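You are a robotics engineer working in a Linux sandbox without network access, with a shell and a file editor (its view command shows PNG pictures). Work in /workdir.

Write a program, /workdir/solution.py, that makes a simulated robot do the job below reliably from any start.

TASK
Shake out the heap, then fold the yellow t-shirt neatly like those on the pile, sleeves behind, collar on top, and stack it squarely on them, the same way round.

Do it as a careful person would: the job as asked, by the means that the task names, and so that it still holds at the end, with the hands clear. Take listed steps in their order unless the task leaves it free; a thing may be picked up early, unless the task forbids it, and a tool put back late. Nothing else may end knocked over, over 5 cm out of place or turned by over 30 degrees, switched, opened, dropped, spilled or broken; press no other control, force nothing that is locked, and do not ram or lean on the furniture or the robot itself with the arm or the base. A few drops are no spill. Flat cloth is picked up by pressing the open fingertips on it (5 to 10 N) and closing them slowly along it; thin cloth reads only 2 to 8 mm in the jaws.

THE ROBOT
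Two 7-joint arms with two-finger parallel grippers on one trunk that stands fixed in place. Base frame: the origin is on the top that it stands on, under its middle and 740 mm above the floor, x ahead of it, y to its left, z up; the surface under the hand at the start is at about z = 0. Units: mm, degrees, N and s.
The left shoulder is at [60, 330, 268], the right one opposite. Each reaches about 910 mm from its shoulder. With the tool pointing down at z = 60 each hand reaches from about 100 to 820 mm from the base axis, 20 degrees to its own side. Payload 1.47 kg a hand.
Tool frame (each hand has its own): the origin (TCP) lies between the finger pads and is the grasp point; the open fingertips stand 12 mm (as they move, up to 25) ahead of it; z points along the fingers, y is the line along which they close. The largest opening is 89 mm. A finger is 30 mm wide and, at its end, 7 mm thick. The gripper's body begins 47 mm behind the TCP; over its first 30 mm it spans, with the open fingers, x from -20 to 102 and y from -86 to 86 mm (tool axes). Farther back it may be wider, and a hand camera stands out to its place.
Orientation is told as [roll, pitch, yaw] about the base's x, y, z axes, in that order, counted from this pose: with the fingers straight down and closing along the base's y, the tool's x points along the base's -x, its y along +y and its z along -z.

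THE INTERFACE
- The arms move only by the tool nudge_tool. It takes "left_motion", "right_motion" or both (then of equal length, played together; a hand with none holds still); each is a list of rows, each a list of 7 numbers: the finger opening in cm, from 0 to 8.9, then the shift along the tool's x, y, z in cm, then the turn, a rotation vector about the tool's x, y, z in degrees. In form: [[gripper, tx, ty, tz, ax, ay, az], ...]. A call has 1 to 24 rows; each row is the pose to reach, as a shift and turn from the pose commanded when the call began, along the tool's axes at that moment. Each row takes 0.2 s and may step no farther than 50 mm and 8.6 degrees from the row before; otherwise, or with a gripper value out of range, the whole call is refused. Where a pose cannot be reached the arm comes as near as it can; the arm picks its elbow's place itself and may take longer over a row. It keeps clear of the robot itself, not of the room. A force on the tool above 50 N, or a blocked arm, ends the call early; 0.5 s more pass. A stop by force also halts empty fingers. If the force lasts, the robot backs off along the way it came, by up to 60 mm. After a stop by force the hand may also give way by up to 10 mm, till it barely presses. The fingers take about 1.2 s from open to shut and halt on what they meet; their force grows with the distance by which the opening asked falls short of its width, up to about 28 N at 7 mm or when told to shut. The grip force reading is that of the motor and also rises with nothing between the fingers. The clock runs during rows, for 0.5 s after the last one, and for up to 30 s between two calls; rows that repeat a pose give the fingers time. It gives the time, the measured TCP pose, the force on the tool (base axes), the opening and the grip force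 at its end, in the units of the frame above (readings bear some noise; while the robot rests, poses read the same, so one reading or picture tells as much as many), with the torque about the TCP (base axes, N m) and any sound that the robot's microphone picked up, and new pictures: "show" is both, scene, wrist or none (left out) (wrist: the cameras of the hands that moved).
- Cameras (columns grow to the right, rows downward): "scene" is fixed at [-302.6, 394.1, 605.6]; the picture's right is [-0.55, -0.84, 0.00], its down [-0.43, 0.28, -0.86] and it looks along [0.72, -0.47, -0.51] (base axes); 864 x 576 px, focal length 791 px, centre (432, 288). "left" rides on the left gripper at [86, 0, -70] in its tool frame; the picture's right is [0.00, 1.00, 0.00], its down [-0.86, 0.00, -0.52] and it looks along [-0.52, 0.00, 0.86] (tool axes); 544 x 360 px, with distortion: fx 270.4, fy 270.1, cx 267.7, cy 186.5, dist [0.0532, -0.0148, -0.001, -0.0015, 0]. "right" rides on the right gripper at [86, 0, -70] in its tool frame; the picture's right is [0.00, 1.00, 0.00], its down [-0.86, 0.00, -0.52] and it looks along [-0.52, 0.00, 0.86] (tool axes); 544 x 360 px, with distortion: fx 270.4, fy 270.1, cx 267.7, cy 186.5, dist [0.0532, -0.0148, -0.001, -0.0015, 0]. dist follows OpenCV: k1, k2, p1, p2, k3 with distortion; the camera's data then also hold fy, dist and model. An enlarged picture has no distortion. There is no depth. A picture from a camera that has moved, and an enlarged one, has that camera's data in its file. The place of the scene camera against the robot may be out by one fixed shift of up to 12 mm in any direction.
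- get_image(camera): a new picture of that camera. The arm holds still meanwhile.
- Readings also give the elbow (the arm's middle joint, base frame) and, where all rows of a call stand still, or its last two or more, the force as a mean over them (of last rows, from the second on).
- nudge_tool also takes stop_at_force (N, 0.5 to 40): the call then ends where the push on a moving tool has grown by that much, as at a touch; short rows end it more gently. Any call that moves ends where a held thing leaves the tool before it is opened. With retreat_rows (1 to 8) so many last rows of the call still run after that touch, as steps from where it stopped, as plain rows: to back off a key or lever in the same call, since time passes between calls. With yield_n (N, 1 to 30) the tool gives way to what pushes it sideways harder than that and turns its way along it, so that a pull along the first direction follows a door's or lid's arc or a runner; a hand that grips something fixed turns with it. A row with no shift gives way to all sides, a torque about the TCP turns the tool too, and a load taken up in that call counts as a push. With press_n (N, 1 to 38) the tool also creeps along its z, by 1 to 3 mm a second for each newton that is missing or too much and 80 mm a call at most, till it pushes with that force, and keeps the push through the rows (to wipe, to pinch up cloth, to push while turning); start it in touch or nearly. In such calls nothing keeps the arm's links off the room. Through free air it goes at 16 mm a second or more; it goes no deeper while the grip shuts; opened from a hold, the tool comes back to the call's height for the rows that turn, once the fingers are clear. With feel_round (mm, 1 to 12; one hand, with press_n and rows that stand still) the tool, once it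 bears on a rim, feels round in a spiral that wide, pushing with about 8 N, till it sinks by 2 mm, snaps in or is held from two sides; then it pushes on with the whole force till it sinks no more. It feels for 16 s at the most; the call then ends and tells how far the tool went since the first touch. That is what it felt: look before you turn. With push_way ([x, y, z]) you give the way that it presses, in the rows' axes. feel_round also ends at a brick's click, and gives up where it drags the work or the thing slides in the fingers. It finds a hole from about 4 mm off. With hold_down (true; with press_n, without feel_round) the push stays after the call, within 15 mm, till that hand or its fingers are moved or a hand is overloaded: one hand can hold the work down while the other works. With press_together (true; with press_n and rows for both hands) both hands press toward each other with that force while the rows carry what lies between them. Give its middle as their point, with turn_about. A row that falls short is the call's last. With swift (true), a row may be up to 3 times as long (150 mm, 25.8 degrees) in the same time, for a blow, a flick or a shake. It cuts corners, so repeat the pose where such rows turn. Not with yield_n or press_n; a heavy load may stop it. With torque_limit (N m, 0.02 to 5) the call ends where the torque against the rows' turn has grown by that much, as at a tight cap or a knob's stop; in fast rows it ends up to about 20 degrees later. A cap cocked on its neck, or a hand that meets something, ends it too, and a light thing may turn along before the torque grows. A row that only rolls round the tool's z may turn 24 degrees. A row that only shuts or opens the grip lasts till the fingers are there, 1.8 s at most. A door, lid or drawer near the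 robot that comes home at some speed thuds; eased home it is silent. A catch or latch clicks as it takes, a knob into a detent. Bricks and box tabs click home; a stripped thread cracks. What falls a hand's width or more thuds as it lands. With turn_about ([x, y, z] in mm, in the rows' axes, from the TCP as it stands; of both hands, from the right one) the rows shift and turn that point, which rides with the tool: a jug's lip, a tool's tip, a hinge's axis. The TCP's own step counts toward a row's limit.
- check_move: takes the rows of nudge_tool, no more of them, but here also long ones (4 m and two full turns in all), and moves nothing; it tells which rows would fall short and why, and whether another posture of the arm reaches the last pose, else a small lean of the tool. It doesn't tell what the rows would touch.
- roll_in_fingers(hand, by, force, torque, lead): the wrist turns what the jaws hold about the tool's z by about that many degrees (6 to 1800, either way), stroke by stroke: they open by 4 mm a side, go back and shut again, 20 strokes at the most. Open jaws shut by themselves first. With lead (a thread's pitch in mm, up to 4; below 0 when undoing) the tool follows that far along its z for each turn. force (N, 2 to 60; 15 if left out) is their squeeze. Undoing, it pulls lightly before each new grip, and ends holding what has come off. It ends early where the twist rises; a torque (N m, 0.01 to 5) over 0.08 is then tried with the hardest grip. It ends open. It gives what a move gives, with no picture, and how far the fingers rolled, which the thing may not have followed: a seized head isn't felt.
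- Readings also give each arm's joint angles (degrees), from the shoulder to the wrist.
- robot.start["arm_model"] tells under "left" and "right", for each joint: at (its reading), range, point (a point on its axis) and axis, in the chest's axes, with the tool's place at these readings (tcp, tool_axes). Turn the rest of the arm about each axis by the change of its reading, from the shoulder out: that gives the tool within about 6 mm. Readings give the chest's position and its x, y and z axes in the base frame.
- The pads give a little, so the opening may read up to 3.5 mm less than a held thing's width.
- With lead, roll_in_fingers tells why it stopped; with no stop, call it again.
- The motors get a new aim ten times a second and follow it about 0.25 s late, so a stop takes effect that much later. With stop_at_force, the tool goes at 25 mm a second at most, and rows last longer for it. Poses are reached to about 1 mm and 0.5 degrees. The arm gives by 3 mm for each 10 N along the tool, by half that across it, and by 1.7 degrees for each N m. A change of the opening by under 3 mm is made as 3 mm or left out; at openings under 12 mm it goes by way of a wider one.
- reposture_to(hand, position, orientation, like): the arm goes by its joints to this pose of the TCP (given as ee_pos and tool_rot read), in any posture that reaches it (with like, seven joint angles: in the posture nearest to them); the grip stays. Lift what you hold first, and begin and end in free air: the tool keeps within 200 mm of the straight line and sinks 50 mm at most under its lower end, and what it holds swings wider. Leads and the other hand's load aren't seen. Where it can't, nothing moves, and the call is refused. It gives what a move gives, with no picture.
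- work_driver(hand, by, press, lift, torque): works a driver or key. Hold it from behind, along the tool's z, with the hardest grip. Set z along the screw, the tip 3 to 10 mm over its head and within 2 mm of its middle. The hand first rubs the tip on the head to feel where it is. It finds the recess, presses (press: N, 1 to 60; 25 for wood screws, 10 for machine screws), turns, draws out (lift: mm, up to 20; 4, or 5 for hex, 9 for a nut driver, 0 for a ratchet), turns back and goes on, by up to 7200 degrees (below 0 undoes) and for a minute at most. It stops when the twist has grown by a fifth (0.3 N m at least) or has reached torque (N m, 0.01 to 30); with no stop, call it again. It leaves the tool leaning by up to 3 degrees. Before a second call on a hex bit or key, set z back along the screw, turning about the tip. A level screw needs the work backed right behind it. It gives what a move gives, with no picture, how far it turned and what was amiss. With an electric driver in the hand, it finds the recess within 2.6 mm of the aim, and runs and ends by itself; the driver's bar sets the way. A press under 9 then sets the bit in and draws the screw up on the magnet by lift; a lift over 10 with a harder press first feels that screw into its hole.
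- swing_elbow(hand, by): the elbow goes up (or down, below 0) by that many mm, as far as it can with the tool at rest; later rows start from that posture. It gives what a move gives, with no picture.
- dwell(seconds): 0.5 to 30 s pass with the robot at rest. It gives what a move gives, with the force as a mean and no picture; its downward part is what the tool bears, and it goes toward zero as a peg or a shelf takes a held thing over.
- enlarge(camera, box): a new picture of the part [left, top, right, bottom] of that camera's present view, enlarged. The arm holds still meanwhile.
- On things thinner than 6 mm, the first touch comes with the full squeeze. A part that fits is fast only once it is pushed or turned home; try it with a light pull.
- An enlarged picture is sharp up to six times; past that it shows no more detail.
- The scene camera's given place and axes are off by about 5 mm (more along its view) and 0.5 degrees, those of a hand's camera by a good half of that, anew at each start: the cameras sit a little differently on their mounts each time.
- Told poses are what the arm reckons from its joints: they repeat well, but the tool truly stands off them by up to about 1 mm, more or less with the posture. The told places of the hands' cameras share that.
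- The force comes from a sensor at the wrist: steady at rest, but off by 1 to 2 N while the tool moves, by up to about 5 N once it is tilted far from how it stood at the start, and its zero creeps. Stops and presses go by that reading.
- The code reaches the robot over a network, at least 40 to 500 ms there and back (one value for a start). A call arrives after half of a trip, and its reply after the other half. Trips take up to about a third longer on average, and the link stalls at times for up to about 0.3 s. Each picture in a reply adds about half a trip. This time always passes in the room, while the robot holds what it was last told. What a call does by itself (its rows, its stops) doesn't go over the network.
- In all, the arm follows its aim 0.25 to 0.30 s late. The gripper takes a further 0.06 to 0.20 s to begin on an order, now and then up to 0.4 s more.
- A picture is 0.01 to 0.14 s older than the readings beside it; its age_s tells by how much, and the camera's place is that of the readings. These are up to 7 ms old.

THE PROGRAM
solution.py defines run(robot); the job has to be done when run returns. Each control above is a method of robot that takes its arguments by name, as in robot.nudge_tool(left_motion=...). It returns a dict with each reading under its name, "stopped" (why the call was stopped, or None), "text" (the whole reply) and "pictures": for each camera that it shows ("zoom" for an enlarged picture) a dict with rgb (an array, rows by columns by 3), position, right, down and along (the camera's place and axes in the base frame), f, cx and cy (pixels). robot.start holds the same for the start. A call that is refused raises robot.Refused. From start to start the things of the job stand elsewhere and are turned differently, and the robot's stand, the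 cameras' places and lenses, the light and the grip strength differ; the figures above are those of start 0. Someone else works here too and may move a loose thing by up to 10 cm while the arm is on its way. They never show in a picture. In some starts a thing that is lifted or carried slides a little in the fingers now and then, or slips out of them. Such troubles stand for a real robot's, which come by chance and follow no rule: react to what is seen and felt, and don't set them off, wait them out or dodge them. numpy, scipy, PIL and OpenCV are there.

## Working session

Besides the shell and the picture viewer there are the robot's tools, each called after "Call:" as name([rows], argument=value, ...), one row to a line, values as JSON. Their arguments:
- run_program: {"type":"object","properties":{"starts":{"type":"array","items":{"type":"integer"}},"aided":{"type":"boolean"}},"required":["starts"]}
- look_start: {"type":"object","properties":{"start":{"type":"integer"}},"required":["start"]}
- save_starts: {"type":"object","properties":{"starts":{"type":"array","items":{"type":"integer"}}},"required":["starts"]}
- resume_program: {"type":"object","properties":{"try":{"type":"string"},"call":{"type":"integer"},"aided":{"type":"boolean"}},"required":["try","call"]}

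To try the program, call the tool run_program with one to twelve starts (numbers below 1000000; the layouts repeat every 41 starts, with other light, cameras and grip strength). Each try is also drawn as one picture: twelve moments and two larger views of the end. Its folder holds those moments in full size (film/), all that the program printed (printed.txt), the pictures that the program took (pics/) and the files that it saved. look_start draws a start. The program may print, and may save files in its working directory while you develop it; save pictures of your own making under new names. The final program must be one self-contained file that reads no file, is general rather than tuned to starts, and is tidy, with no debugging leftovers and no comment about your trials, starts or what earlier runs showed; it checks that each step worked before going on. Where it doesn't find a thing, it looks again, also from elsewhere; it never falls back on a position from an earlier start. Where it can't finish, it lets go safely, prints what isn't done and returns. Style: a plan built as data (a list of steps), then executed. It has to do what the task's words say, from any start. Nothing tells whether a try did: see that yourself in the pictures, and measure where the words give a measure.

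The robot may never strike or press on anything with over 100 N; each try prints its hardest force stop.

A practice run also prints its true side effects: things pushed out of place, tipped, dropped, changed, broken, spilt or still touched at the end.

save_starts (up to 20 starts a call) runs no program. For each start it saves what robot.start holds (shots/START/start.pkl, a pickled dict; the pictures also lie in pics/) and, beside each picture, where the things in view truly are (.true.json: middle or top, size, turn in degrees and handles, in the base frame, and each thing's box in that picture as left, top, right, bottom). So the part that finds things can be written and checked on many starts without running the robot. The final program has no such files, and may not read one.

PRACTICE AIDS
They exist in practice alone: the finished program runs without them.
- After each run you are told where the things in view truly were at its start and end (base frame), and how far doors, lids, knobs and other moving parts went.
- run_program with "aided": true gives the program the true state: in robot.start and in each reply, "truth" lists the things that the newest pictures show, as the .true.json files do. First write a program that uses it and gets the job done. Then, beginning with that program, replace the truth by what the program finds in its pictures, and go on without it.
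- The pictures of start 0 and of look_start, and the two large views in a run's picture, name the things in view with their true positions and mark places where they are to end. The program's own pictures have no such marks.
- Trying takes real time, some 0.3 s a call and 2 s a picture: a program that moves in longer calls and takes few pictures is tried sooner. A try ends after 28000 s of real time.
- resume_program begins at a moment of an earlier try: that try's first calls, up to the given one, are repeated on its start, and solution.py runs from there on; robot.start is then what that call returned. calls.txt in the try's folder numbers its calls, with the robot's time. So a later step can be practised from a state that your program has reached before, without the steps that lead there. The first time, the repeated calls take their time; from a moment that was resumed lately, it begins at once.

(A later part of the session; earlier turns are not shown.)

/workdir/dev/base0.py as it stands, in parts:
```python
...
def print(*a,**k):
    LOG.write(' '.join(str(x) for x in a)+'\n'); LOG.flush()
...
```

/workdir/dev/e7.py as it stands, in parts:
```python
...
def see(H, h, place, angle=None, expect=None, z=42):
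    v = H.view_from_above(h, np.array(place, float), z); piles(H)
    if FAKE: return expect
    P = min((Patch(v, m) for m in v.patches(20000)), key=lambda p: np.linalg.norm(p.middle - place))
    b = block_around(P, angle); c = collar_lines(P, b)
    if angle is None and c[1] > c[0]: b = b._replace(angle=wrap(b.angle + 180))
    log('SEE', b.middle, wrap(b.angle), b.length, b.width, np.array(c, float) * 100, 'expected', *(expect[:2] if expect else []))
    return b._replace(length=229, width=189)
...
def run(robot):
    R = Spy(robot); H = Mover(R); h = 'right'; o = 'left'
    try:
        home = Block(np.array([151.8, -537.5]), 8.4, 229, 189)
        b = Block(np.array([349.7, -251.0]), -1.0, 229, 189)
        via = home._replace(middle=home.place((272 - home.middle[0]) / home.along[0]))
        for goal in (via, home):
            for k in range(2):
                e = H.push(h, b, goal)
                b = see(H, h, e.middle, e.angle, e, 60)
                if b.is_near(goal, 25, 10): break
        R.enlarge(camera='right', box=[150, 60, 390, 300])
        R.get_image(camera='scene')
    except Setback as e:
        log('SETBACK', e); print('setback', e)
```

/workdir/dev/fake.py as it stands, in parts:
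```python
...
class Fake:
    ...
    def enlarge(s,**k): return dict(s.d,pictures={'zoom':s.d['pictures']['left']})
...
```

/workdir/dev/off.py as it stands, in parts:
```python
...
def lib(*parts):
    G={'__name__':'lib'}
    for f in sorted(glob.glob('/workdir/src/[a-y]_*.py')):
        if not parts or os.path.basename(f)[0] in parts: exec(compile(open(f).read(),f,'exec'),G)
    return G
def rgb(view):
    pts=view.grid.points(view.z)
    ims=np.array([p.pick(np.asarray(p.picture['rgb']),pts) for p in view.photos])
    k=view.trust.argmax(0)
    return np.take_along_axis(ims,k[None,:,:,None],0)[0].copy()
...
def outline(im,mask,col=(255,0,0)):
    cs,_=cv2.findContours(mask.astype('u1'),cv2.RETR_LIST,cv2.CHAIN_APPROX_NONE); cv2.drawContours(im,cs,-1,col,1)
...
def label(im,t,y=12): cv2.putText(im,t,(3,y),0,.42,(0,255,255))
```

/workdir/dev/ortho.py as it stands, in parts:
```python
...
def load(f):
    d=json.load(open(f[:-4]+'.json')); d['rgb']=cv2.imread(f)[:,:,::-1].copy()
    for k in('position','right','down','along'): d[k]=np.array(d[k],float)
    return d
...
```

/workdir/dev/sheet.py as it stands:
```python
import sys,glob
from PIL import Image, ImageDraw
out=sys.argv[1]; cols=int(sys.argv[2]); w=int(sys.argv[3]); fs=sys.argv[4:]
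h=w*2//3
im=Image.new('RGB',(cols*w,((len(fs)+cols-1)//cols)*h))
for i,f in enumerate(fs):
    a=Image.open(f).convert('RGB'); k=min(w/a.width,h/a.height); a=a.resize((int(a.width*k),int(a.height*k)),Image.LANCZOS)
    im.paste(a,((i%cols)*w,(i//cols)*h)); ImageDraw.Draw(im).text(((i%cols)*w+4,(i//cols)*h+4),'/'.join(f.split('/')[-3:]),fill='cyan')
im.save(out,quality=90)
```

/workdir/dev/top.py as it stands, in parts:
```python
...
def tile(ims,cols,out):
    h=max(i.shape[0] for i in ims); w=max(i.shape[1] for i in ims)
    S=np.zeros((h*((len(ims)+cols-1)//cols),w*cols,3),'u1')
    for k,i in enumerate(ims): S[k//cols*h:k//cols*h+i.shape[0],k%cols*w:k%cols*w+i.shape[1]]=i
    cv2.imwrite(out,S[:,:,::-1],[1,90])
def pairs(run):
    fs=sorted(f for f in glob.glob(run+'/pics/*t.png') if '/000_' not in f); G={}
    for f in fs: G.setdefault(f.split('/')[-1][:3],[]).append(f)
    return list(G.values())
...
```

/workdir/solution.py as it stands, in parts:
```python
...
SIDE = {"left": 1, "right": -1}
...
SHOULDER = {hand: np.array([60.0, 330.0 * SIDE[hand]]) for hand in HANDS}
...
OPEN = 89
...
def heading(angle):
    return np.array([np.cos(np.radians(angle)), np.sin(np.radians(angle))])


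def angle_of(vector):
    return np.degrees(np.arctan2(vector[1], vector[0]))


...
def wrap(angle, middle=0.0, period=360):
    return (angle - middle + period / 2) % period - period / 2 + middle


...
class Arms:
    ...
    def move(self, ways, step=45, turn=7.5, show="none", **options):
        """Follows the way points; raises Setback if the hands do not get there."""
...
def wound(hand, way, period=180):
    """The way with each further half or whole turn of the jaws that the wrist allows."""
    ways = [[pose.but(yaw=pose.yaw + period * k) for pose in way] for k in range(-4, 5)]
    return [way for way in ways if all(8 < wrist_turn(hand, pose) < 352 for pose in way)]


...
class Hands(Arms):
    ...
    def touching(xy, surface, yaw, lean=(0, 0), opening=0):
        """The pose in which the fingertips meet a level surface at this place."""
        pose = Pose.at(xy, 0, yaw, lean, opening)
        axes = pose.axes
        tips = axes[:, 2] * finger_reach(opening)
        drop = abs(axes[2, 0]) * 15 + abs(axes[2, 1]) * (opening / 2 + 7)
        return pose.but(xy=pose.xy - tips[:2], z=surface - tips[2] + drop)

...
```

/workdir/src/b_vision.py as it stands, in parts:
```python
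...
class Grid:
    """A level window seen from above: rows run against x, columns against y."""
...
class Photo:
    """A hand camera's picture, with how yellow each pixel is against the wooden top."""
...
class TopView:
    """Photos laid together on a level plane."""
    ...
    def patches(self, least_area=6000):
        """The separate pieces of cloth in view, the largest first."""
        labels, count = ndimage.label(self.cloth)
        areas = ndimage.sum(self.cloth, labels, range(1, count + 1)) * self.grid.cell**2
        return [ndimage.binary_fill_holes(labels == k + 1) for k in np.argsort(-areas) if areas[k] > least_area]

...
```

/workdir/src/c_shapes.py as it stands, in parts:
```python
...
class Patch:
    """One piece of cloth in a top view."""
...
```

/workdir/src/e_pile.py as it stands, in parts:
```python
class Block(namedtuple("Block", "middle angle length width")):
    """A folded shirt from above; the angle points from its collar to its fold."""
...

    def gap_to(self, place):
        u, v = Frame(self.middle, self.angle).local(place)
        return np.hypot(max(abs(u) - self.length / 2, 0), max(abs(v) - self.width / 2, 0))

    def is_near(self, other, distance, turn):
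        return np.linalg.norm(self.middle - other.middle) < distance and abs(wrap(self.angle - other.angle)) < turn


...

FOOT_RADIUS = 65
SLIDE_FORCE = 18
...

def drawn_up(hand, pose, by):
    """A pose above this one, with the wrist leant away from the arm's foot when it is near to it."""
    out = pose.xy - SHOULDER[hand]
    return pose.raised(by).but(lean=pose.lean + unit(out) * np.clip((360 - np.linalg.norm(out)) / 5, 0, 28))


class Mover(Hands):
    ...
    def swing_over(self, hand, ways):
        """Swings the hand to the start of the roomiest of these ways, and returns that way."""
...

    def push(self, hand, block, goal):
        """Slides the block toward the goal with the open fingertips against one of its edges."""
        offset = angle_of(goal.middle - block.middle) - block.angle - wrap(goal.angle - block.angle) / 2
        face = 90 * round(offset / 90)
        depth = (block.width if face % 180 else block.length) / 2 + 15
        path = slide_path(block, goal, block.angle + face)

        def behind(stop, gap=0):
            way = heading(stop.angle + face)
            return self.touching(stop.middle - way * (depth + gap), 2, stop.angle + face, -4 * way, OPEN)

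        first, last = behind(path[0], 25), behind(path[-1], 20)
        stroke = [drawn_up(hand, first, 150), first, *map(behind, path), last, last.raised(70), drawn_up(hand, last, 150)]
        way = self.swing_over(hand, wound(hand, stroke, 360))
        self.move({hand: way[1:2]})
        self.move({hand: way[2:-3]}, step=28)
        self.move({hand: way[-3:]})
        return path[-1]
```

```bash
cd /workdir; python - <<'EOF'
s=open('src/e_pile.py').read()
a=s.index('FOOT_RADIUS = 65'); b=s.index('def drawn_up')
s=s[:a]+'''FOOT_RADIUS, LEAST_REACH = 65, 236
BENCH_HALF_WIDTH, LANE_X = 385, 295
SLIDE_FORCE = 18
PIVOT_LEAD, MOST_SLIP, MOST_CURVE = 65, 12, 0.35


def pushed(block, face, length, slip, *curves):
    """The block's poses under a steady two-finger push toward the given face.

    A point a little ahead of its middle can be steered like a car, with a little slip to the side.
    """
    turns = np.r_[0, np.cumsum(np.interp(np.linspace(0, 2, 10), [0, 1, 2], curves))] * length / 10
    steps = heading(block.angle + face + slip + (turns[1:] + turns[:-1]) / 2).T * length / 10
    leads = PIVOT_LEAD * heading(block.angle + face + turns).T
    middles = block.middle + leads[0] + np.vstack([[0, 0], np.cumsum(steps, 0)]) - leads
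    return [block._replace(middle=middle, angle=block.angle + by) for middle, by in zip(middles, turns)]


def first_push(block, goal, foot):
    """The face and the poses of the first of the one or two pushes that bring a block nearest to its goal."""
    def paths(values, faces):
        stops = [block]
        for face, part in zip(faces, np.reshape(values, (-1, 5))):
            stops = pushed(stops[-1], face, *part)
            yield face, stops

    def misses(values, faces):
        faults = []
        for face, stops in paths(values, faces):
            for stop in stops:
                faults += [FOOT_RADIUS + 20 - stop.gap_to(foot), LEAST_REACH - np.linalg.norm(stop.behind(face) - foot),
                           min(stop.middle[0] - max(goal.middle[0] + 15, LANE_X), abs(stop.middle[1]) - BENCH_HALF_WIDTH)]
        effort = np.reshape(values, (-1, 5)) * [0, 0.3, 10, 10, 10]
        return [*(stop.middle - goal.middle), 1.5 * wrap(stop.angle - goal.angle), *effort.ravel(), *np.maximum(faults, 0)]

    offset = goal.middle - block.middle
    nearer = 90 * np.floor((angle_of(offset) - block.angle) / 90)
    fits = []
    for faces in ([nearer], [nearer + 90], [nearer, nearer + 90], [nearer + 90, nearer]):
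        guess = np.ravel([[offset @ heading(block.angle + face) + 1, 0, 0, 0, 0] for face in faces])
        limits = np.tile([[0, -MOST_SLIP] + [-MOST_CURVE] * 3, [900, MOST_SLIP] + [MOST_CURVE] * 3], len(faces))
        fit = optimize.least_squares(misses, guess, bounds=limits, x_scale=[30, 4, 0.1, 0.1, 0.1] * len(faces),
                                     max_nfev=20, args=(faces,))
        fits.append((np.linalg.norm(fit.fun) + 10 * len(faces), next(paths(fit.x, faces))))
    return min(fits, key=lambda fit: fit[0])[1]


'''+s[b:]
a=s.index('    def push(self')
s=s[:a]+'''    def push(self, hand, block, goal):
        """Slides the block toward the goal with the open fingertips against one of its edges."""
        face, path = first_push(block, goal, SHOULDER[hand])

        def behind(stop, gap=0):
            return self.touching(stop.behind(face, gap), 2, stop.angle + face, -4 * heading(stop.angle + face), OPEN)

        first, last = behind(path[0], 25), behind(path[-1], 20)
        stroke = [drawn_up(hand, first, 150), first, *map(behind, path), last, drawn_up(hand, last, 150)]
        way = self.swing_over(hand, wound(hand, stroke, 360))
        self.move({hand: way[1:2]})
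        self.move({hand: way[2:-2]}, step=28)
        self.move({hand: way[-2:]})
        return path[-1]
'''
s=s.replace('''    def gap_to(self''','''    def behind(self, face, gap=0):
        """Where the fingers stand that push it toward this face."""
        return self.middle - heading(self.angle + face) * ((self.width if face % 180 else self.length) / 2 + 15 + gap)

    def gap_to(self''')
open('src/e_pile.py','w').write(s)
s=open('dev/e7.py').read()
a=s.index('        via = home'); b=s.index('        R.enlarge(')
s=s[:a]+'''        for k in range(4):
            e = H.push(h, b, home)
            b = see(H, h, e.middle, e.angle, e, 60)
            if b.is_near(home, 25, 12): break
'''+s[b:]
open('dev/e7.py','w').write(s)
EOF
cat > /tmp/t.py <<'EOF'
import sys,time; sys.path.insert(0,'/workdir/dev')
G={}; exec(''.join(open(f).read() for f in sorted(__import__('glob').glob('/workdir/src/[a-e]_*.py'))),G); globals().update(G)
for hm in [(151,-535,9),(66,-502,-27),(66,-593,17),(176,-502,17),(176,-593,-27),(66,-502,17),(100,-593,-27),(279,479,147),(386,573,214),(279,573,214),(386,479,147),(279,479,214)]:
    home=Block(np.array(hm[:2],float),hm[2],229,189); h='left' if hm[1]>0 else 'right'
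    b=Block(np.array([355.,250*SIDE[h]]),0 if h=='right' else 180,229,189); out=[]
    for k in range(3):
        t=time.time(); f,p=first_push(b,home,SHOULDER[h]); b=p[-1]
        out.append((f,np.round(b.middle).tolist(),round(b.angle),round(min(np.linalg.norm(s.behind(f)-SHOULDER[h]) for s in p)),round(min(s.gap_to(SHOULDER[h]) for s in p)),round(time.time()-t,1)))
        if b.is_near(home,25,12):break
    print(hm,out)
EOF
python /tmp/t.py;  cat src/[a-e]_*.py dev/dbg.py dev/e7.py > solution.py
```

```text
(151, -535, 9) [(np.float64(-90.0), [297.0, -456.0], 3, 231, 119, 0.3), (np.float64(-180.0), [147.0, -531.0], 10, 269, 88, 0.2)]
(66, -502, -27) [(np.float64(-90.0), [297.0, -459.0], 4, 230, 119, 0.2), (np.float64(-180.0), [62.0, -519.0], -21, 265, 81, 0.3)]
(66, -593, 17) [(np.float64(-90.0), [267.0, -526.0], -12, 234, 121, 0.2), (np.float64(-180.0), [66.0, -593.0], 17, 236, 106, 0.2)]
(176, -502, 17) [(np.float64(-90.0), [296.0, -453.0], 1, 232, 119, 0.2), (np.float64(-180.0), [175.0, -501.0], 17, 270, 83, 0.2)]
(176, -593, -27) [(np.float64(-180.0), [272.0, -250.0], -1, 351, 97, 0.2), (np.float64(-90.0), [176.0, -593.0], -27, 236, 96, 0.2)]
(66, -502, 17) [(np.float64(-90.0), [296.0, -455.0], 2, 232, 119, 0.3), (np.float64(-180.0), [74.0, -515.0], 6, 223, 82, 0.2)]
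(100, -593, -27) [(np.float64(-90.0), [285.0, -536.0], -3, 231, 123, 0.3), (np.float64(-180.0), [99.0, -591.0], -26, 345, 128, 0.2)]
(279, 479, 147) [(np.float64(-90.0), [301.0, 468.0], 170, 225, 122, 0.2), (np.float64(0.0), [268.0, 471.0], 159, 342, 116, 0.2)]
(386, 573, 214) [(np.float64(-90.0), [386.0, 573.0], 214, 314, 180, 0.2)]
(279, 573, 214) [(np.float64(0.0), [287.0, 250.0], 180, 365, 112, 0.2), (np.float64(-90.0), [279.0, 573.0], 214, 250, 112, 0.2)]
(386, 479, 147) [(np.float64(-90.0), [386.0, 479.0], 147, 256, 155, 0.3)]
(279, 479, 214) [(np.float64(-90.0), [277.0, 479.0], 213, 265, 136, 0.2)]
```

Call:
resume_program(try="029_start4", call=93, aided=true)

```text
start 4: the program ran to its end; ended at 258 s after 14 calls; force stops 0; side effects: none; picture: runs/031_start4/film.png
truly, at the start (base frame, mm): yellow t-shirt middle [223.0, 8.0, 32.0], its own corners (two of the hem, then the upper outer ends) [[227.0, -71.0, 1.0], [218.0, 1.0, 1.0], [321.0, 57.0, 1.0], [146.0, -47.0, 1.0]], the middle of its top edge [245.0, 92.0, 5.0], 20% lying open
truly, at the end (base frame, mm): yellow t-shirt middle [169.0, -540.0, 55.0], its own corners (two of the hem, then the upper outer ends) [[71.0, -582.0, 57.0], [47.0, -509.0, 54.0], [158.0, -493.0, 59.0], [178.0, -602.0, 61.0]], the middle of its top edge [70.0, -557.0, 58.0], 28% lying open; folded yellow t-shirt middle [156.0, -534.0, 31.0], turned 99.0 degrees
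```

```bash
cd /workdir; cut -c1-250 runs/031_start4/log.txt; ls runs/031_start4/pics; python dev/sheet.py pics/a.jpg 3 520 $(ls runs/031_start4/pics/*.png | tail -4)
```

```text
#1 [6s t=230.9] repos {'like': [38, -14, 0, 142, -4, 54, -49]}  | r [352, -115, 165] [0, -4, -91] F[-0.3, -0.3, 0.2] w89.0 e43 j36,-14,2,142,-4,54,-49
#2 [8s t=232.6] nudge   | r [352, -116, 16] [0, -4, -91] F[-0.7, -0.3, -0.1] w89.0 e135 j35,8,2,149,-8,26,-45
#3 [38s t=236.2] nudge   | r [297, -374, 14] [0, -4, -92] F[-0.1, 0.9, 1.2] w89.0 e48 j7,-12,-22,174,-26,19,-77
#4 [42s t=238.1] nudge   | r [299, -352, 165] [-24, -3, -92] F[0.1, 0.3, -0.3] w89.0 e5 j19,-22,-20,147,-9,78,-82
#5 [46s t=240.7] repos {'like': [-43, -6, 0, 95, 8, 118, -163]}  | r [315, -520, 400] [0, 28, -58] F[0.8, 0.5, -0.5] w89.0 e74 j-41,-6,-2,95,8,118,-162
#6 [47s t=241.8] nudge {'show': 'wrist'}  | r [316, -520, 400] [0, 28, -59] F[0.7, 0.5, -0.6] w89.0 e74 j-41,-6,-2,95,8,118,-162
    piles [([304.0, -481.0, 31.0], -1.0), ([293.0, -480.0, 10.0], -1.0)]
    truth [[214.0, -513.0, 57.0], [203.0, -438.0, 54.0], [315.0, -441.0, 60.0], [316.0, -552.0, 62.0]] neck [217.0, -489.0, 58.0] open 0.3 top 76.0
SEE [310.2, -486.3] 1.6 217.8 182.8 [3.8, 1.3] expected [292.4, -483.1] -2.6
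#7 [51s t=246.1] repos {'like': [-20, 0, 0, 127, -2, 57, -20]}  | r [465, -482, 165] [0, -4, -178] F[-0.1, -0.1, -0.3] w89.0 e111 j-31,0,12,127,-2,57,-20
#8 [52s t=247.8] nudge   | r [466, -482, 15] [0, -4, -178] F[-0.2, -0.6, -0.1] w89.0 e188 j-29,19,9,133,-8,33,-15
#9 [73s t=250.8] nudge   | r [280, -517, 14] [0, -3, -172] F[1.0, 0.2, 0.4] w89.0 e91 j-41,-2,1,164,-6,21,-42
#10 [77s t=252.7] nudge   | r [300, -514, 164] [-8, -12, -171] F[-0.2, 0.3, -1.2] w89.0 e36 j-38,-16,2,143,-2,67,-43
#11 [79s t=256.0] repos {'like': [-77, -16, 0, 104, 7, 119, -164]}  | r [150, -581, 400] [0, 28, -91] F[0.0, 0.0, -0.8] w89.0 e47 j-73,-16,-4,104,7,119,-163
#12 [80s t=257.1] nudge {'show': 'wrist'}  | r [151, -581, 400] [0, 28, -91] F[0.0, 0.1, -0.9] w89.0 e48 j-73,-16,-4,104,7,119,-163
    piles [([156.0, -534.0, 31.0], 9.0)]
    truth [[71.0, -582.0, 57.0], [47.0, -509.0, 54.0], [158.0, -493.0, 59.0], [178.0, -602.0, 61.0]] neck [70.0, -557.0, 58.0] open 0.3 top 76.0
SEE [160.7, -542.2] 8.5 209.5 187.4 [3.8, 1.4] expected [151.7, -537.2] 8.4
123_right.json
123_right.png
130_right.json
130_right.png
137_right.json
137_right.png
138_zoom.json
138_zoom.png
139_scene.json
139_scene.png
```

View /workdir/runs/031_start4/film.png

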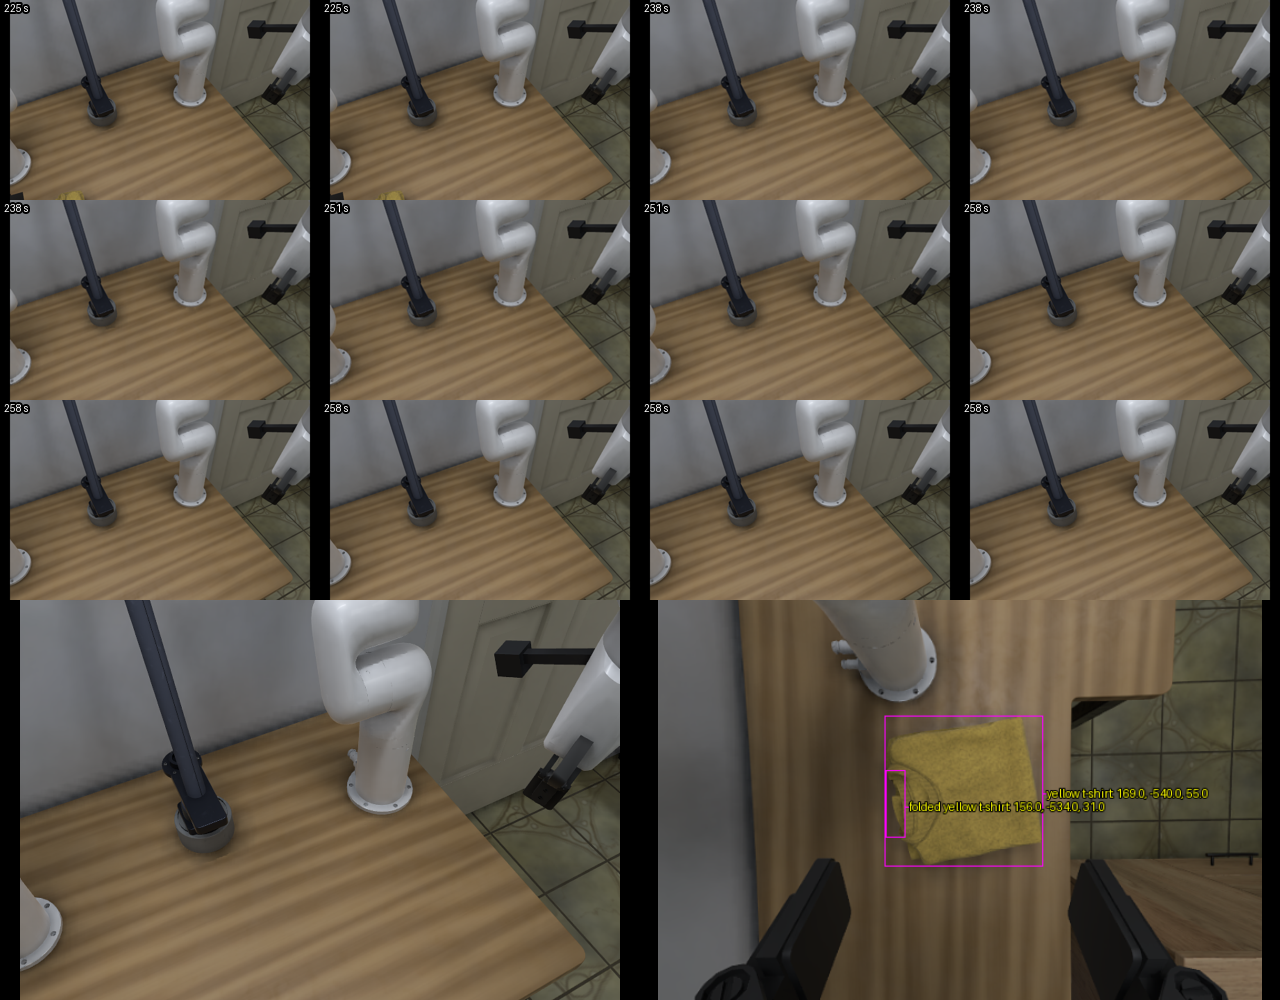

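View /workdir/runs/031_start4/pics/138_zoom.png

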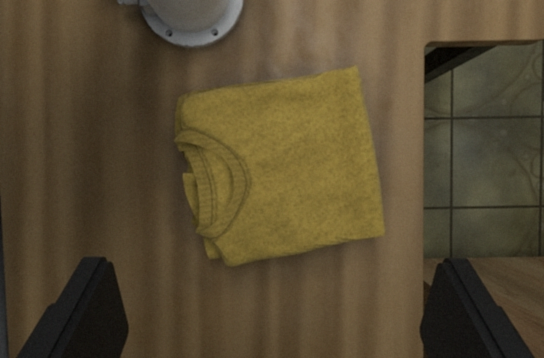

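```bash
cd /workdir
cat dev/off.py dev/top.py dev/looks.py; ls runs | cut -d_ -f1 | uniq -c | head -40; ls runs/011_start4/pics/*.png | xargs -n1 basename | tr '\n' ' '; nproc
```

```text
import sys,glob,json,os
sys.path.insert(0,'/workdir/dev')
from top import load,pairs,tile
import numpy as np,cv2
def lib(*parts):
    G={'__name__':'lib'}
    for f in sorted(glob.glob('/workdir/src/[a-y]_*.py')):
        if not parts or os.path.basename(f)[0] in parts: exec(compile(open(f).read(),f,'exec'),G)
    return G
def rgb(view):
    pts=view.grid.points(view.z)
    ims=np.array([p.pick(np.asarray(p.picture['rgb']),pts) for p in view.photos])
    k=view.trust.argmax(0)
    return np.take_along_axis(ims,k[None,:,:,None],0)[0].copy()
def px(grid,p): 
    i=(grid.corner-np.asarray(p)[:2])/grid.cell
    return int(round(i[1])),int(round(i[0]))
def outline(im,mask,col=(255,0,0)):
    cs,_=cv2.findContours(mask.astype('u1'),cv2.RETR_LIST,cv2.CHAIN_APPROX_NONE); cv2.drawContours(im,cs,-1,col,1)
def poly(im,grid,P,col=(0,255,255),closed=True):
    cv2.polylines(im,[np.array([px(grid,p) for p in P])],closed,col,1)
def label(im,t,y=12): cv2.putText(im,t,(3,y),0,.42,(0,255,255))
import sys,glob,re
sys.path.insert(0,'/workdir/dev')
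from ortho import *
def top(fs,x0=40,x1=600,y0=-300,y1=300,res=1.0,z=3,grid=True):
    X,Y=np.meshgrid(np.arange(x1,x0,-res),np.arange(y1,y0,-res),indexing='ij')
    best=np.zeros(X.shape); M=np.zeros(X.shape+(3,),'u1')
    for f in fs:
        c=load(f); im,ok,u,v=ortho(c,X,Y,z)
        fing=(v>222)&(((u>20)&(u<180))|((u>365)&(u<530))) if 'dist' in c else np.zeros_like(ok)
        w=ok*np.where(fing,1e-3,1)/(1+np.hypot(u-272,v-180))
        M[w>best]=im[w>best]; best=np.maximum(w,best)
    if grid:
        for x in range(-200,900,100):
            r=int((x1-x)/res)
            if 0<=r<M.shape[0]: M[r,::6]=255; cv2.putText(M,str(x),(0,r),0,.35,(0,255,255))
        for y in range(-1100,1200,100):
            r=int((y1-y)/res)
            if 0<=r<M.shape[1]: M[::6,r]=255; cv2.putText(M,str(y),(r,10),0,.35,(0,255,255))
    cv2.putText(M,fs[0].split('/')[-3]+' '+fs[0].split('/')[-1][:3],(5,M.shape[0]-6),0,.45,(0,255,255))
    return M
def tile(ims,cols,out):
    h=max(i.shape[0] for i in ims); w=max(i.shape[1] for i in ims)
    S=np.zeros((h*((len(ims)+cols-1)//cols),w*cols,3),'u1')
    for k,i in enumerate(ims): S[k//cols*h:k//cols*h+i.shape[0],k%cols*w:k%cols*w+i.shape[1]]=i
    cv2.imwrite(out,S[:,:,::-1],[1,90])
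def pairs(run):
    fs=sorted(f for f in glob.glob(run+'/pics/*t.png') if '/000_' not in f); G={}
    for f in fs: G.setdefault(f.split('/')[-1][:3],[]).append(f)
    return list(G.values())
if __name__=='__main__':
    cols=int(sys.argv[1]); res=float(sys.argv[2]); sel=eval('slice(%s)'%sys.argv[3])
    tile([top(p,res=res) for r in sys.argv[4:] for p in pairs(r)[sel]],cols,'/workdir/pics/a.jpg')
# looks.py cols res slice runs... : two-hand look mosaics
import sys; sys.path.insert(0,'/workdir/dev')
from top import *
cols=int(sys.argv[1]); res=float(sys.argv[2]); sel=eval('slice(%s)'%sys.argv[3]); ims=[]
W=[int(x) for x in __import__('os').environ.get('WIN','60,560,-260,260').split(',')]
for r in sys.argv[4:]:
    P=[p for p in pairs(r) if len(p)==2 and load(p[0])['position'][2]>450][sel]
    row=[top(p,*W,res=res) for p in P]
    if row and __import__('os').environ.get('PAD','1')=='1': row+=[row[0]*0]*(-len(row)%cols)
    ims+=row
tile(ims,cols,'/workdir/pics/a.jpg')
      1 002
      2 004
      2 005
     12 006
      3 007
      8 008
     12 009
     12 010
     12 011
      1 012
      1 013
      1 014
      1 015
      1 016
      1 017
      1 018
      1 019
      1 020
      1 021
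      1 022
      1 023
      1 024
      1 025
      1 026
      1 027
     12 028
      1 029
      1 030
      1 031
000_left.png 000_right.png 000_scene.png 002_right.png 004_left.png 004_right.png 023_left.png 023_right.png 042_left.png 042_right.png 043_zoom.png 055_left.png 055_right.png 067_left.png 067_right.png 080_left.png 080_right.png 092_right.png 092_scene.png 100_scene.png 2
```

```bash
cd /workdir; ls runs/0{06,07,08,09,10,11}*/pics/*zoom.png | wc -l; python dev/looks.py 6 2.0 2,3 runs/009_* runs/010_* runs/011_* 2>&1 | tail -3; PAD=0 python dev/looks.py 9 2.4 2,3 runs/009_* runs/010_* runs/011_*
```

```text
14ls: cannot access 'runs/006*/pics/*zoom.png': No such file or directory
ls: cannot access 'runs/007*/pics/*zoom.png': No such file or directory
ls: cannot access 'runs/008*/pics/*zoom.png': No such file or directory
ls: cannot access 'runs/009*/pics/*zoom.png': No such file or directory
```

View /workdir/pics/a.jpg

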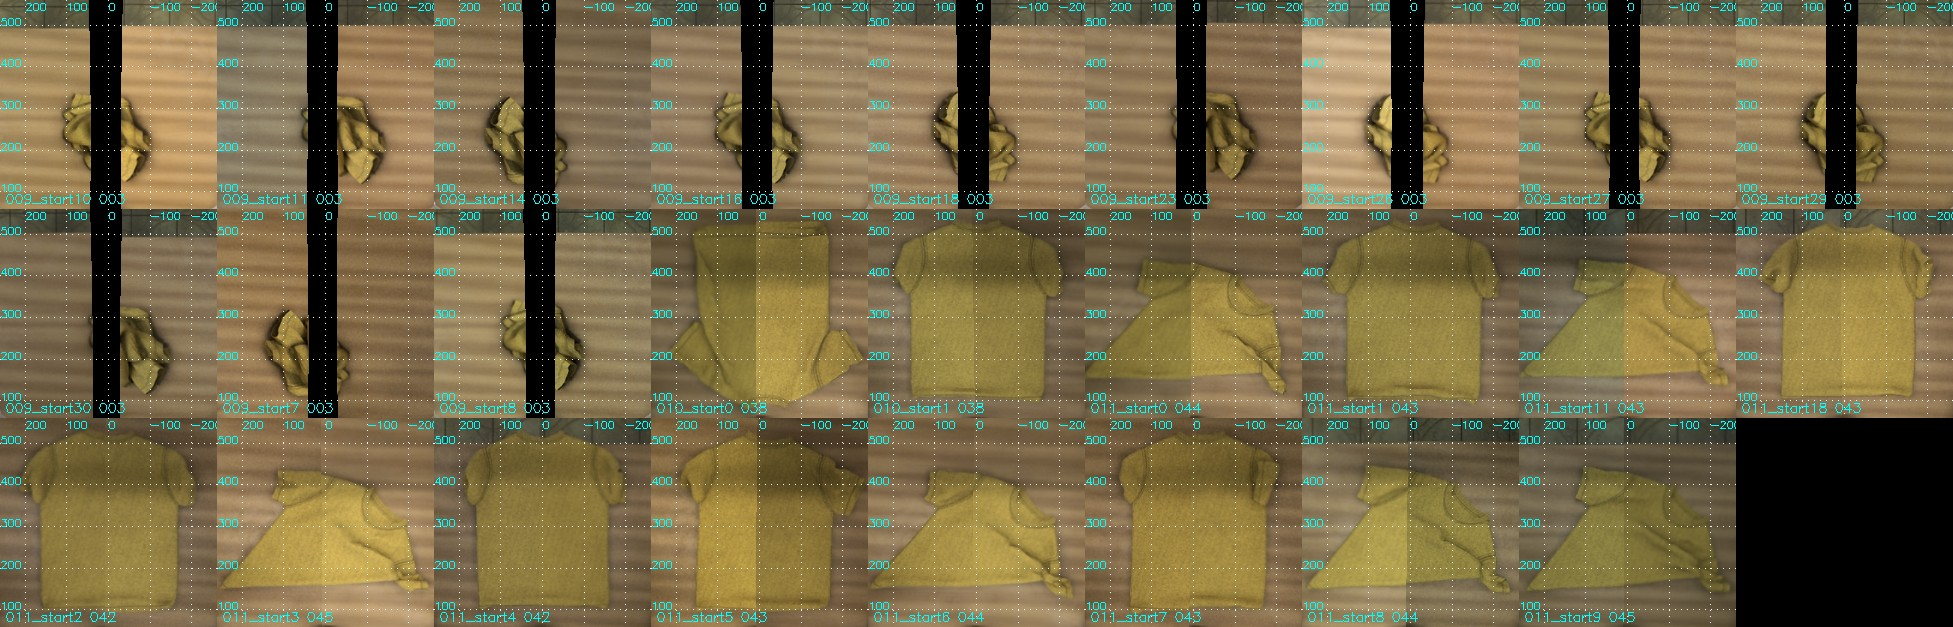

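```bash
cd /workdir; cat dev/e5.py; head -12 runs/028_start0/log.txt | cut -c1-200;  grep -h "#[23] " runs/028_start*/log.txt | cut -c1-100 | head -30
```

```text
def piles(H):
    ts = sorted((t for t in H.reply.get('truth') or [] if t['name'].startswith('folded')), key=lambda t: -t['centre'][2])
    log('    piles', [(t['centre'], wrap(t['yaw'] - 90), t['size']) for t in ts])
def see(H, h, place, angle=None, expect=None):
    v = H.view_from_above(h, np.array(place, float), 42); piles(H)
    if FAKE: return expect
    P = min((Patch(v, m) for m in v.patches(20000)), key=lambda p: np.linalg.norm(p.middle - place))
    b = block_around(P, angle); c = collar_lines(P, b)
    if angle is None and c[1] > c[0]: b = b._replace(angle=wrap(b.angle + 180))
    log('SEE', b.middle, wrap(b.angle), b.length, b.width, np.array(c) * 100, 'expected', *(expect[:2] if expect else []))
    return b._replace(length=229, width=189)
PRESS = {0: 10, 1: 22, 4: 15}
FAKE = 'PILE' in os.environ
def run(robot):
    R = Spy(robot); H = Mover(R)
    h = 'left' if START in (0, 1, 2, 3, 5, 6, 7, 12, 13, 14, 15, 19, 20, 21, 22, 24, 25) else 'right'
    try:
        o = OTHER[h]; H.go_to({o: Pose.at((400, 300 * SIDE[o]), 400, 25 * SIDE[o], (10, 0), OPEN)})
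        fake = None
        if FAKE: x, y, a = eval(os.environ['PILE']); fake = Block(np.array([x, y], float), a, 229, 189)
        b = see(H, h, (230, 530 * SIDE[h]), None, fake)
        home = b = see(H, h, b.middle, None, fake)
        straight = wrap(0, home.angle, 180)
        stage = home._replace(middle=np.array([380., 255 * SIDE[h]]), angle=straight)
        via = [home._replace(middle=np.array([260, home.middle[1]]), angle=straight)] if home.middle[0] < 230 else []
        outward = [(g, (0, 20, 35)) for g in via + [stage]]
        if START in PRESS:
            def on(b, z=42):
                r = unit(b.middle - SHOULDER[h]); p = H.touching(b.middle, z, b.angle + 90, opening=OPEN)
                return H.touching(b.middle, z, p.yaw, eased(h, p, b.along if h == 'left' else across(b.along)).lean * 0 + (across(b.along) * np.sign(across(b.along) @ r) * (14 if np.linalg.norm(b.middle - SHOULDER[h]) < 240 else 0)), OPEN)
            w = H.swing_over(h, either_way_round(h, [eased(h, on(b).raised(130), unit(b.middle - SHOULDER[h])), on(b)] + [on(g) for g, _ in outward] + [eased(h, on(stage).raised(130))]))
            H.move({h: [w[1].raised(5)]})
            H.play({h: [H.pose[h]] * 6}, press_n=PRESS[START]); dz = H.pose[h].z - w[1].z
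            H.move({h: [p.raised(dz) for p in w[2:-1]]}, step=20); H.move({h: w[-1:]})
            b = see(H, h, stage.middle, stage.angle, stage); outward = []
        for goal, leans in outward + [(g, (35, 20, 0)) for g in via + [home]]:
            log('GOAL', goal.middle, goal.angle)
            e = H.push(h, b, goal, leans); log('END', e.middle, e.angle)
            b = see(H, h, e.middle, e.angle, e)
        p = Pose.at((330, 110 * SIDE[h]), 440, 0, (26, 0), OPEN)
        H.swing(h, p, H.upright(h, p, SHOULDER_TURN))
    except Setback as e:
        log('SETBACK', e); print('setback', e)
#2 [2s t=2.2] nudge {'swift': True}  | r [400, -300, 400] [-4, 9, -25] F[0.0, 0.2, -0.2] w88.8 e32 j19,-16,-12,104,-2,102,-147
#3 [4s t=6.0] repos {'like': [-60, -9, 0, 98, 8, 118, -163]}  | l [242, 573, 400] [0, 28, 75] F[0.1, -0.2, 0.0] w88.8 e61 j-57,-9,-3,98,8,118,-163
#4 [8s t=7.2] nudge {'show': 'wrist'}  | l [242, 572, 400] [0, 28, 75] F[0.2, 0.0, -0.1] w88.8 e61 j-57,-9,-3,98,8,118,-163
    piles [([305.0, 506.0, 31.0], -178.0, [189.0, 229.0, 21.0]), ([315.0, 511.0, 10.0], 179.0, [189.0, 229.0, 21.0])]
SEE [296.9, 507.0] -178.2 214.5 175.7 [1.2000000476837158, 3.4000000953674316] expected
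#5 [10s t=9.7] repos {'like': [-46, -3, 0, 91, 8, 119, -162]}  | l [317, 546, 400] [0, 28, 62] F[0.0, -0.1, 0.2] w88.8 e87 j-50,-3,3,91,8,119,-162
#6 [13s t=11.6] nudge {'show': 'wrist'}  | l [318, 546, 400] [0, 28, 62] F[-0.1, -0.2, 0.0] w88.8 e87 j-50,-3,3,91,8,119,-162
    piles [([305.0, 506.0, 31.0], -178.0, [189.0, 229.0, 21.0]), ([315.0, 511.0, 10.0], 179.0, [189.0, 229.0, 21.0])]
SEE [299.9, 507.5] -177.8 216.9 174.9 [1.2000000476837158, 3.4000000953674316] expected
#7 [16s t=14.3] repos {'like': [-36, -32, 0, 153, 0, 58, -124]}  | l [300, 508, 184] [0, 0, 92] F[0.0, -0.2, 0.3] w88.8 e-27 j-37,-32,0,153,0,58,-125
#8 [17s t=15.8] nudge   | l [300, 507, 59] [0, 0, 92] F[-0.3, 0.1, 0.1] w88.8 e47 j-36,-13,-1,164,0,29,-124
#9 [19s t=18.0] nudge {'press_n': 10}  | l [301, 508, 48] [0, 0, 93] F[-1.7, -1.9, 8.2] w89.2 e59 j-36,-10,-1,163,0,27,-124
#2 [2s t=2.2] nudge {'swift': True}  | r [400, -300, 400] [-4, 9, -25] F[0.0, 0.2, -0.2] w88.8 e32 j
#3 [4s t=6.0] repos {'like': [-60, -9, 0, 98, 8, 118, -163]}  | l [242, 573, 400] [0, 28, 75] F[0.1,
#2 [2s t=2.4] nudge {'swift': True}  | r [399, -300, 400] [-4, 9, -25] F[0.2, -0.1, -0.2] w88.8 e32 
#3 [4s t=6.1] repos {'like': [-60, -9, 0, 98, 8, 118, -163]}  | l [242, 573, 400] [0, 28, 75] F[-0.2
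#2 [2s t=2.0] nudge {'swift': True}  | l [400, 300, 400] [4, 9, 25] F[0.3, 0.2, 0.5] w88.8 e35 j32,-
#3 [4s t=5.4] repos {'like': [-60, -9, 0, 98, 8, 118, -163]}  | r [242, -572, 400] [0, 28, -74] F[0.
#2 [2s t=2.0] nudge {'swift': True}  | r [400, -300, 400] [-4, 9, -25] F[0.1, 0.3, -0.6] w88.8 e31 j
#3 [6s t=5.3] repos {'like': [-60, -9, 0, 98, 8, 118, -163]}  | l [242, 573, 400] [0, 28, 75] F[-0.1
#2 [2s t=1.9] nudge {'swift': True}  | l [400, 300, 400] [4, 9, 25] F[-0.3, -0.2, -0.2] w88.8 e49 j6
#3 [5s t=5.7] repos {'like': [-60, -9, 0, 98, 8, 118, -163]}  | r [241, -573, 400] [0, 28, -75] F[-0
#2 [2s t=2.0] nudge {'swift': True}  | r [400, -300, 400] [-4, 9, -25] F[0.3, 0.6, 0.6] w88.9 e31 j1
#3 [4s t=5.3] repos {'like': [-60, -9, 0, 98, 8, 118, -163]}  | l [242, 573, 400] [0, 28, 74] F[-0.3
#2 [1s t=2.0] nudge {'swift': True}  | l [400, 301, 400] [4, 9, 25] F[-0.1, 0.0, -0.2] w88.8 e42 j49
#3 [8s t=5.8] repos {'like': [-60, -9, 0, 98, 8, 118, -163]}  | r [242, -572, 400] [0, 28, -75] F[-0
#2 [1s t=1.9] nudge {'swift': True}  | l [399, 300, 401] [4, 9, 25] F[-0.6, 0.2, -0.2] w89.0 e34 j30
#3 [8s t=5.6] repos {'like': [-60, -9, 0, 98, 8, 118, -163]}  | r [242, -573, 399] [0, 28, -74] F[0.
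#2 [2s t=2.0] nudge {'swift': True}  | r [399, -300, 400] [-4, 9, -25] F[-0.2, -0.3, -0.3] w88.8 e32
#3 [4s t=5.0] repos {'like': [-60, -9, 0, 98, 8, 118, -163]}  | l [242, 573, 400] [0, 28, 74] F[-0.4
#2 [4s t=2.1] nudge {'swift': True}  | r [400, -301, 400] [-4, 9, -25] F[0.5, 0.3, 0.0] w88.8 e31 j1
#3 [6s t=5.5] repos {'like': [-60, -9, 0, 98, 8, 118, -163]}  | l [241, 573, 400] [0, 28, 75] F[0.0,
#2 [1s t=1.3] nudge {'swift': True}  | l [400, 300, 400] [4, 9, 26] F[0.0, -0.2, -0.4] w88.7 e34 j30
#3 [3s t=4.3] repos {'like': [-60, -9, 0, 98, 8, 118, -163]}  | r [242, -572, 400] [0, 28, -75] F[0.
#2 [4s t=1.7] nudge {'swift': True}  | l [400, 300, 399] [4, 9, 26] F[-0.2, 0.0, 0.3] w88.7 e33 j30,
#3 [7s t=5.0] repos {'like': [-60, -9, 0, 98, 8, 118, -163]}  | r [242, -573, 400] [0, 28, -75] F[0.
```

```bash
cd /workdir; cat > /tmp/t.py <<'EOF'
import sys; sys.path.insert(0,'/workdir/dev')
from off import *
G=lib(); globals().update(G); ims=[]
for r in sorted(glob.glob('/workdir/runs/01[01]_*'))[::2]+['/workdir/runs/029_start4']:
    P=[p for p in pairs(r) if len(p)==2 and load(p[0])['position'][2]>450]
    if not P: continue
    v=TopView([Photo(load(f)) for f in P[0]],Grid((-150,620),(-800,800),4),30)
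    ps=[Patch(v,m) for m in v.patches(2500)]
    print(r[-11:],[(np.round(p.middle).tolist(),p.area) for p in ps])
    im=rgb(v); im[~v.seen]//=3; outline(im,v.cloth); label(im,r[-11:]); ims.append(im)
tile(ims,4,'/workdir/pics/a.jpg')
EOF
python /tmp/t.py
```

```text
/010_start0 [([301.0, 511.0], 40416), ([225.0, 43.0], 25792)]
010_start11 [([136.0, -510.0], 30656), ([238.0, -47.0], 26128)]
/010_start2 [([353.0, 523.0], 38720), ([213.0, 51.0], 26208)]
/010_start4 [([159.0, -508.0], 31552), ([230.0, 7.0], 25184)]
/010_start6 [([283.0, 502.0], 37696), ([225.0, 42.0], 24896)]
/010_start8 [([99.0, -500.0], 26000), ([240.0, -1.0], 25632)]
/011_start0 [([301.0, 511.0], 40480), ([225.0, 43.0], 25680)]
011_start11 [([136.0, -509.0], 29952), ([238.0, -47.0], 25952)]
/011_start2 [([353.0, 523.0], 38496), ([213.0, 52.0], 26160)]
/011_start4 [([159.0, -507.0], 30784), ([230.0, 7.0], 24992)]
/011_start6 [([283.0, 502.0], 37808), ([225.0, 41.0], 24880)]
/011_start8 [([99.0, -499.0], 25680), ([240.0, -1.0], 25472)]
/029_start4 [([349.0, -249.0], 37392), ([199.0, -6.0], 32864)]
```

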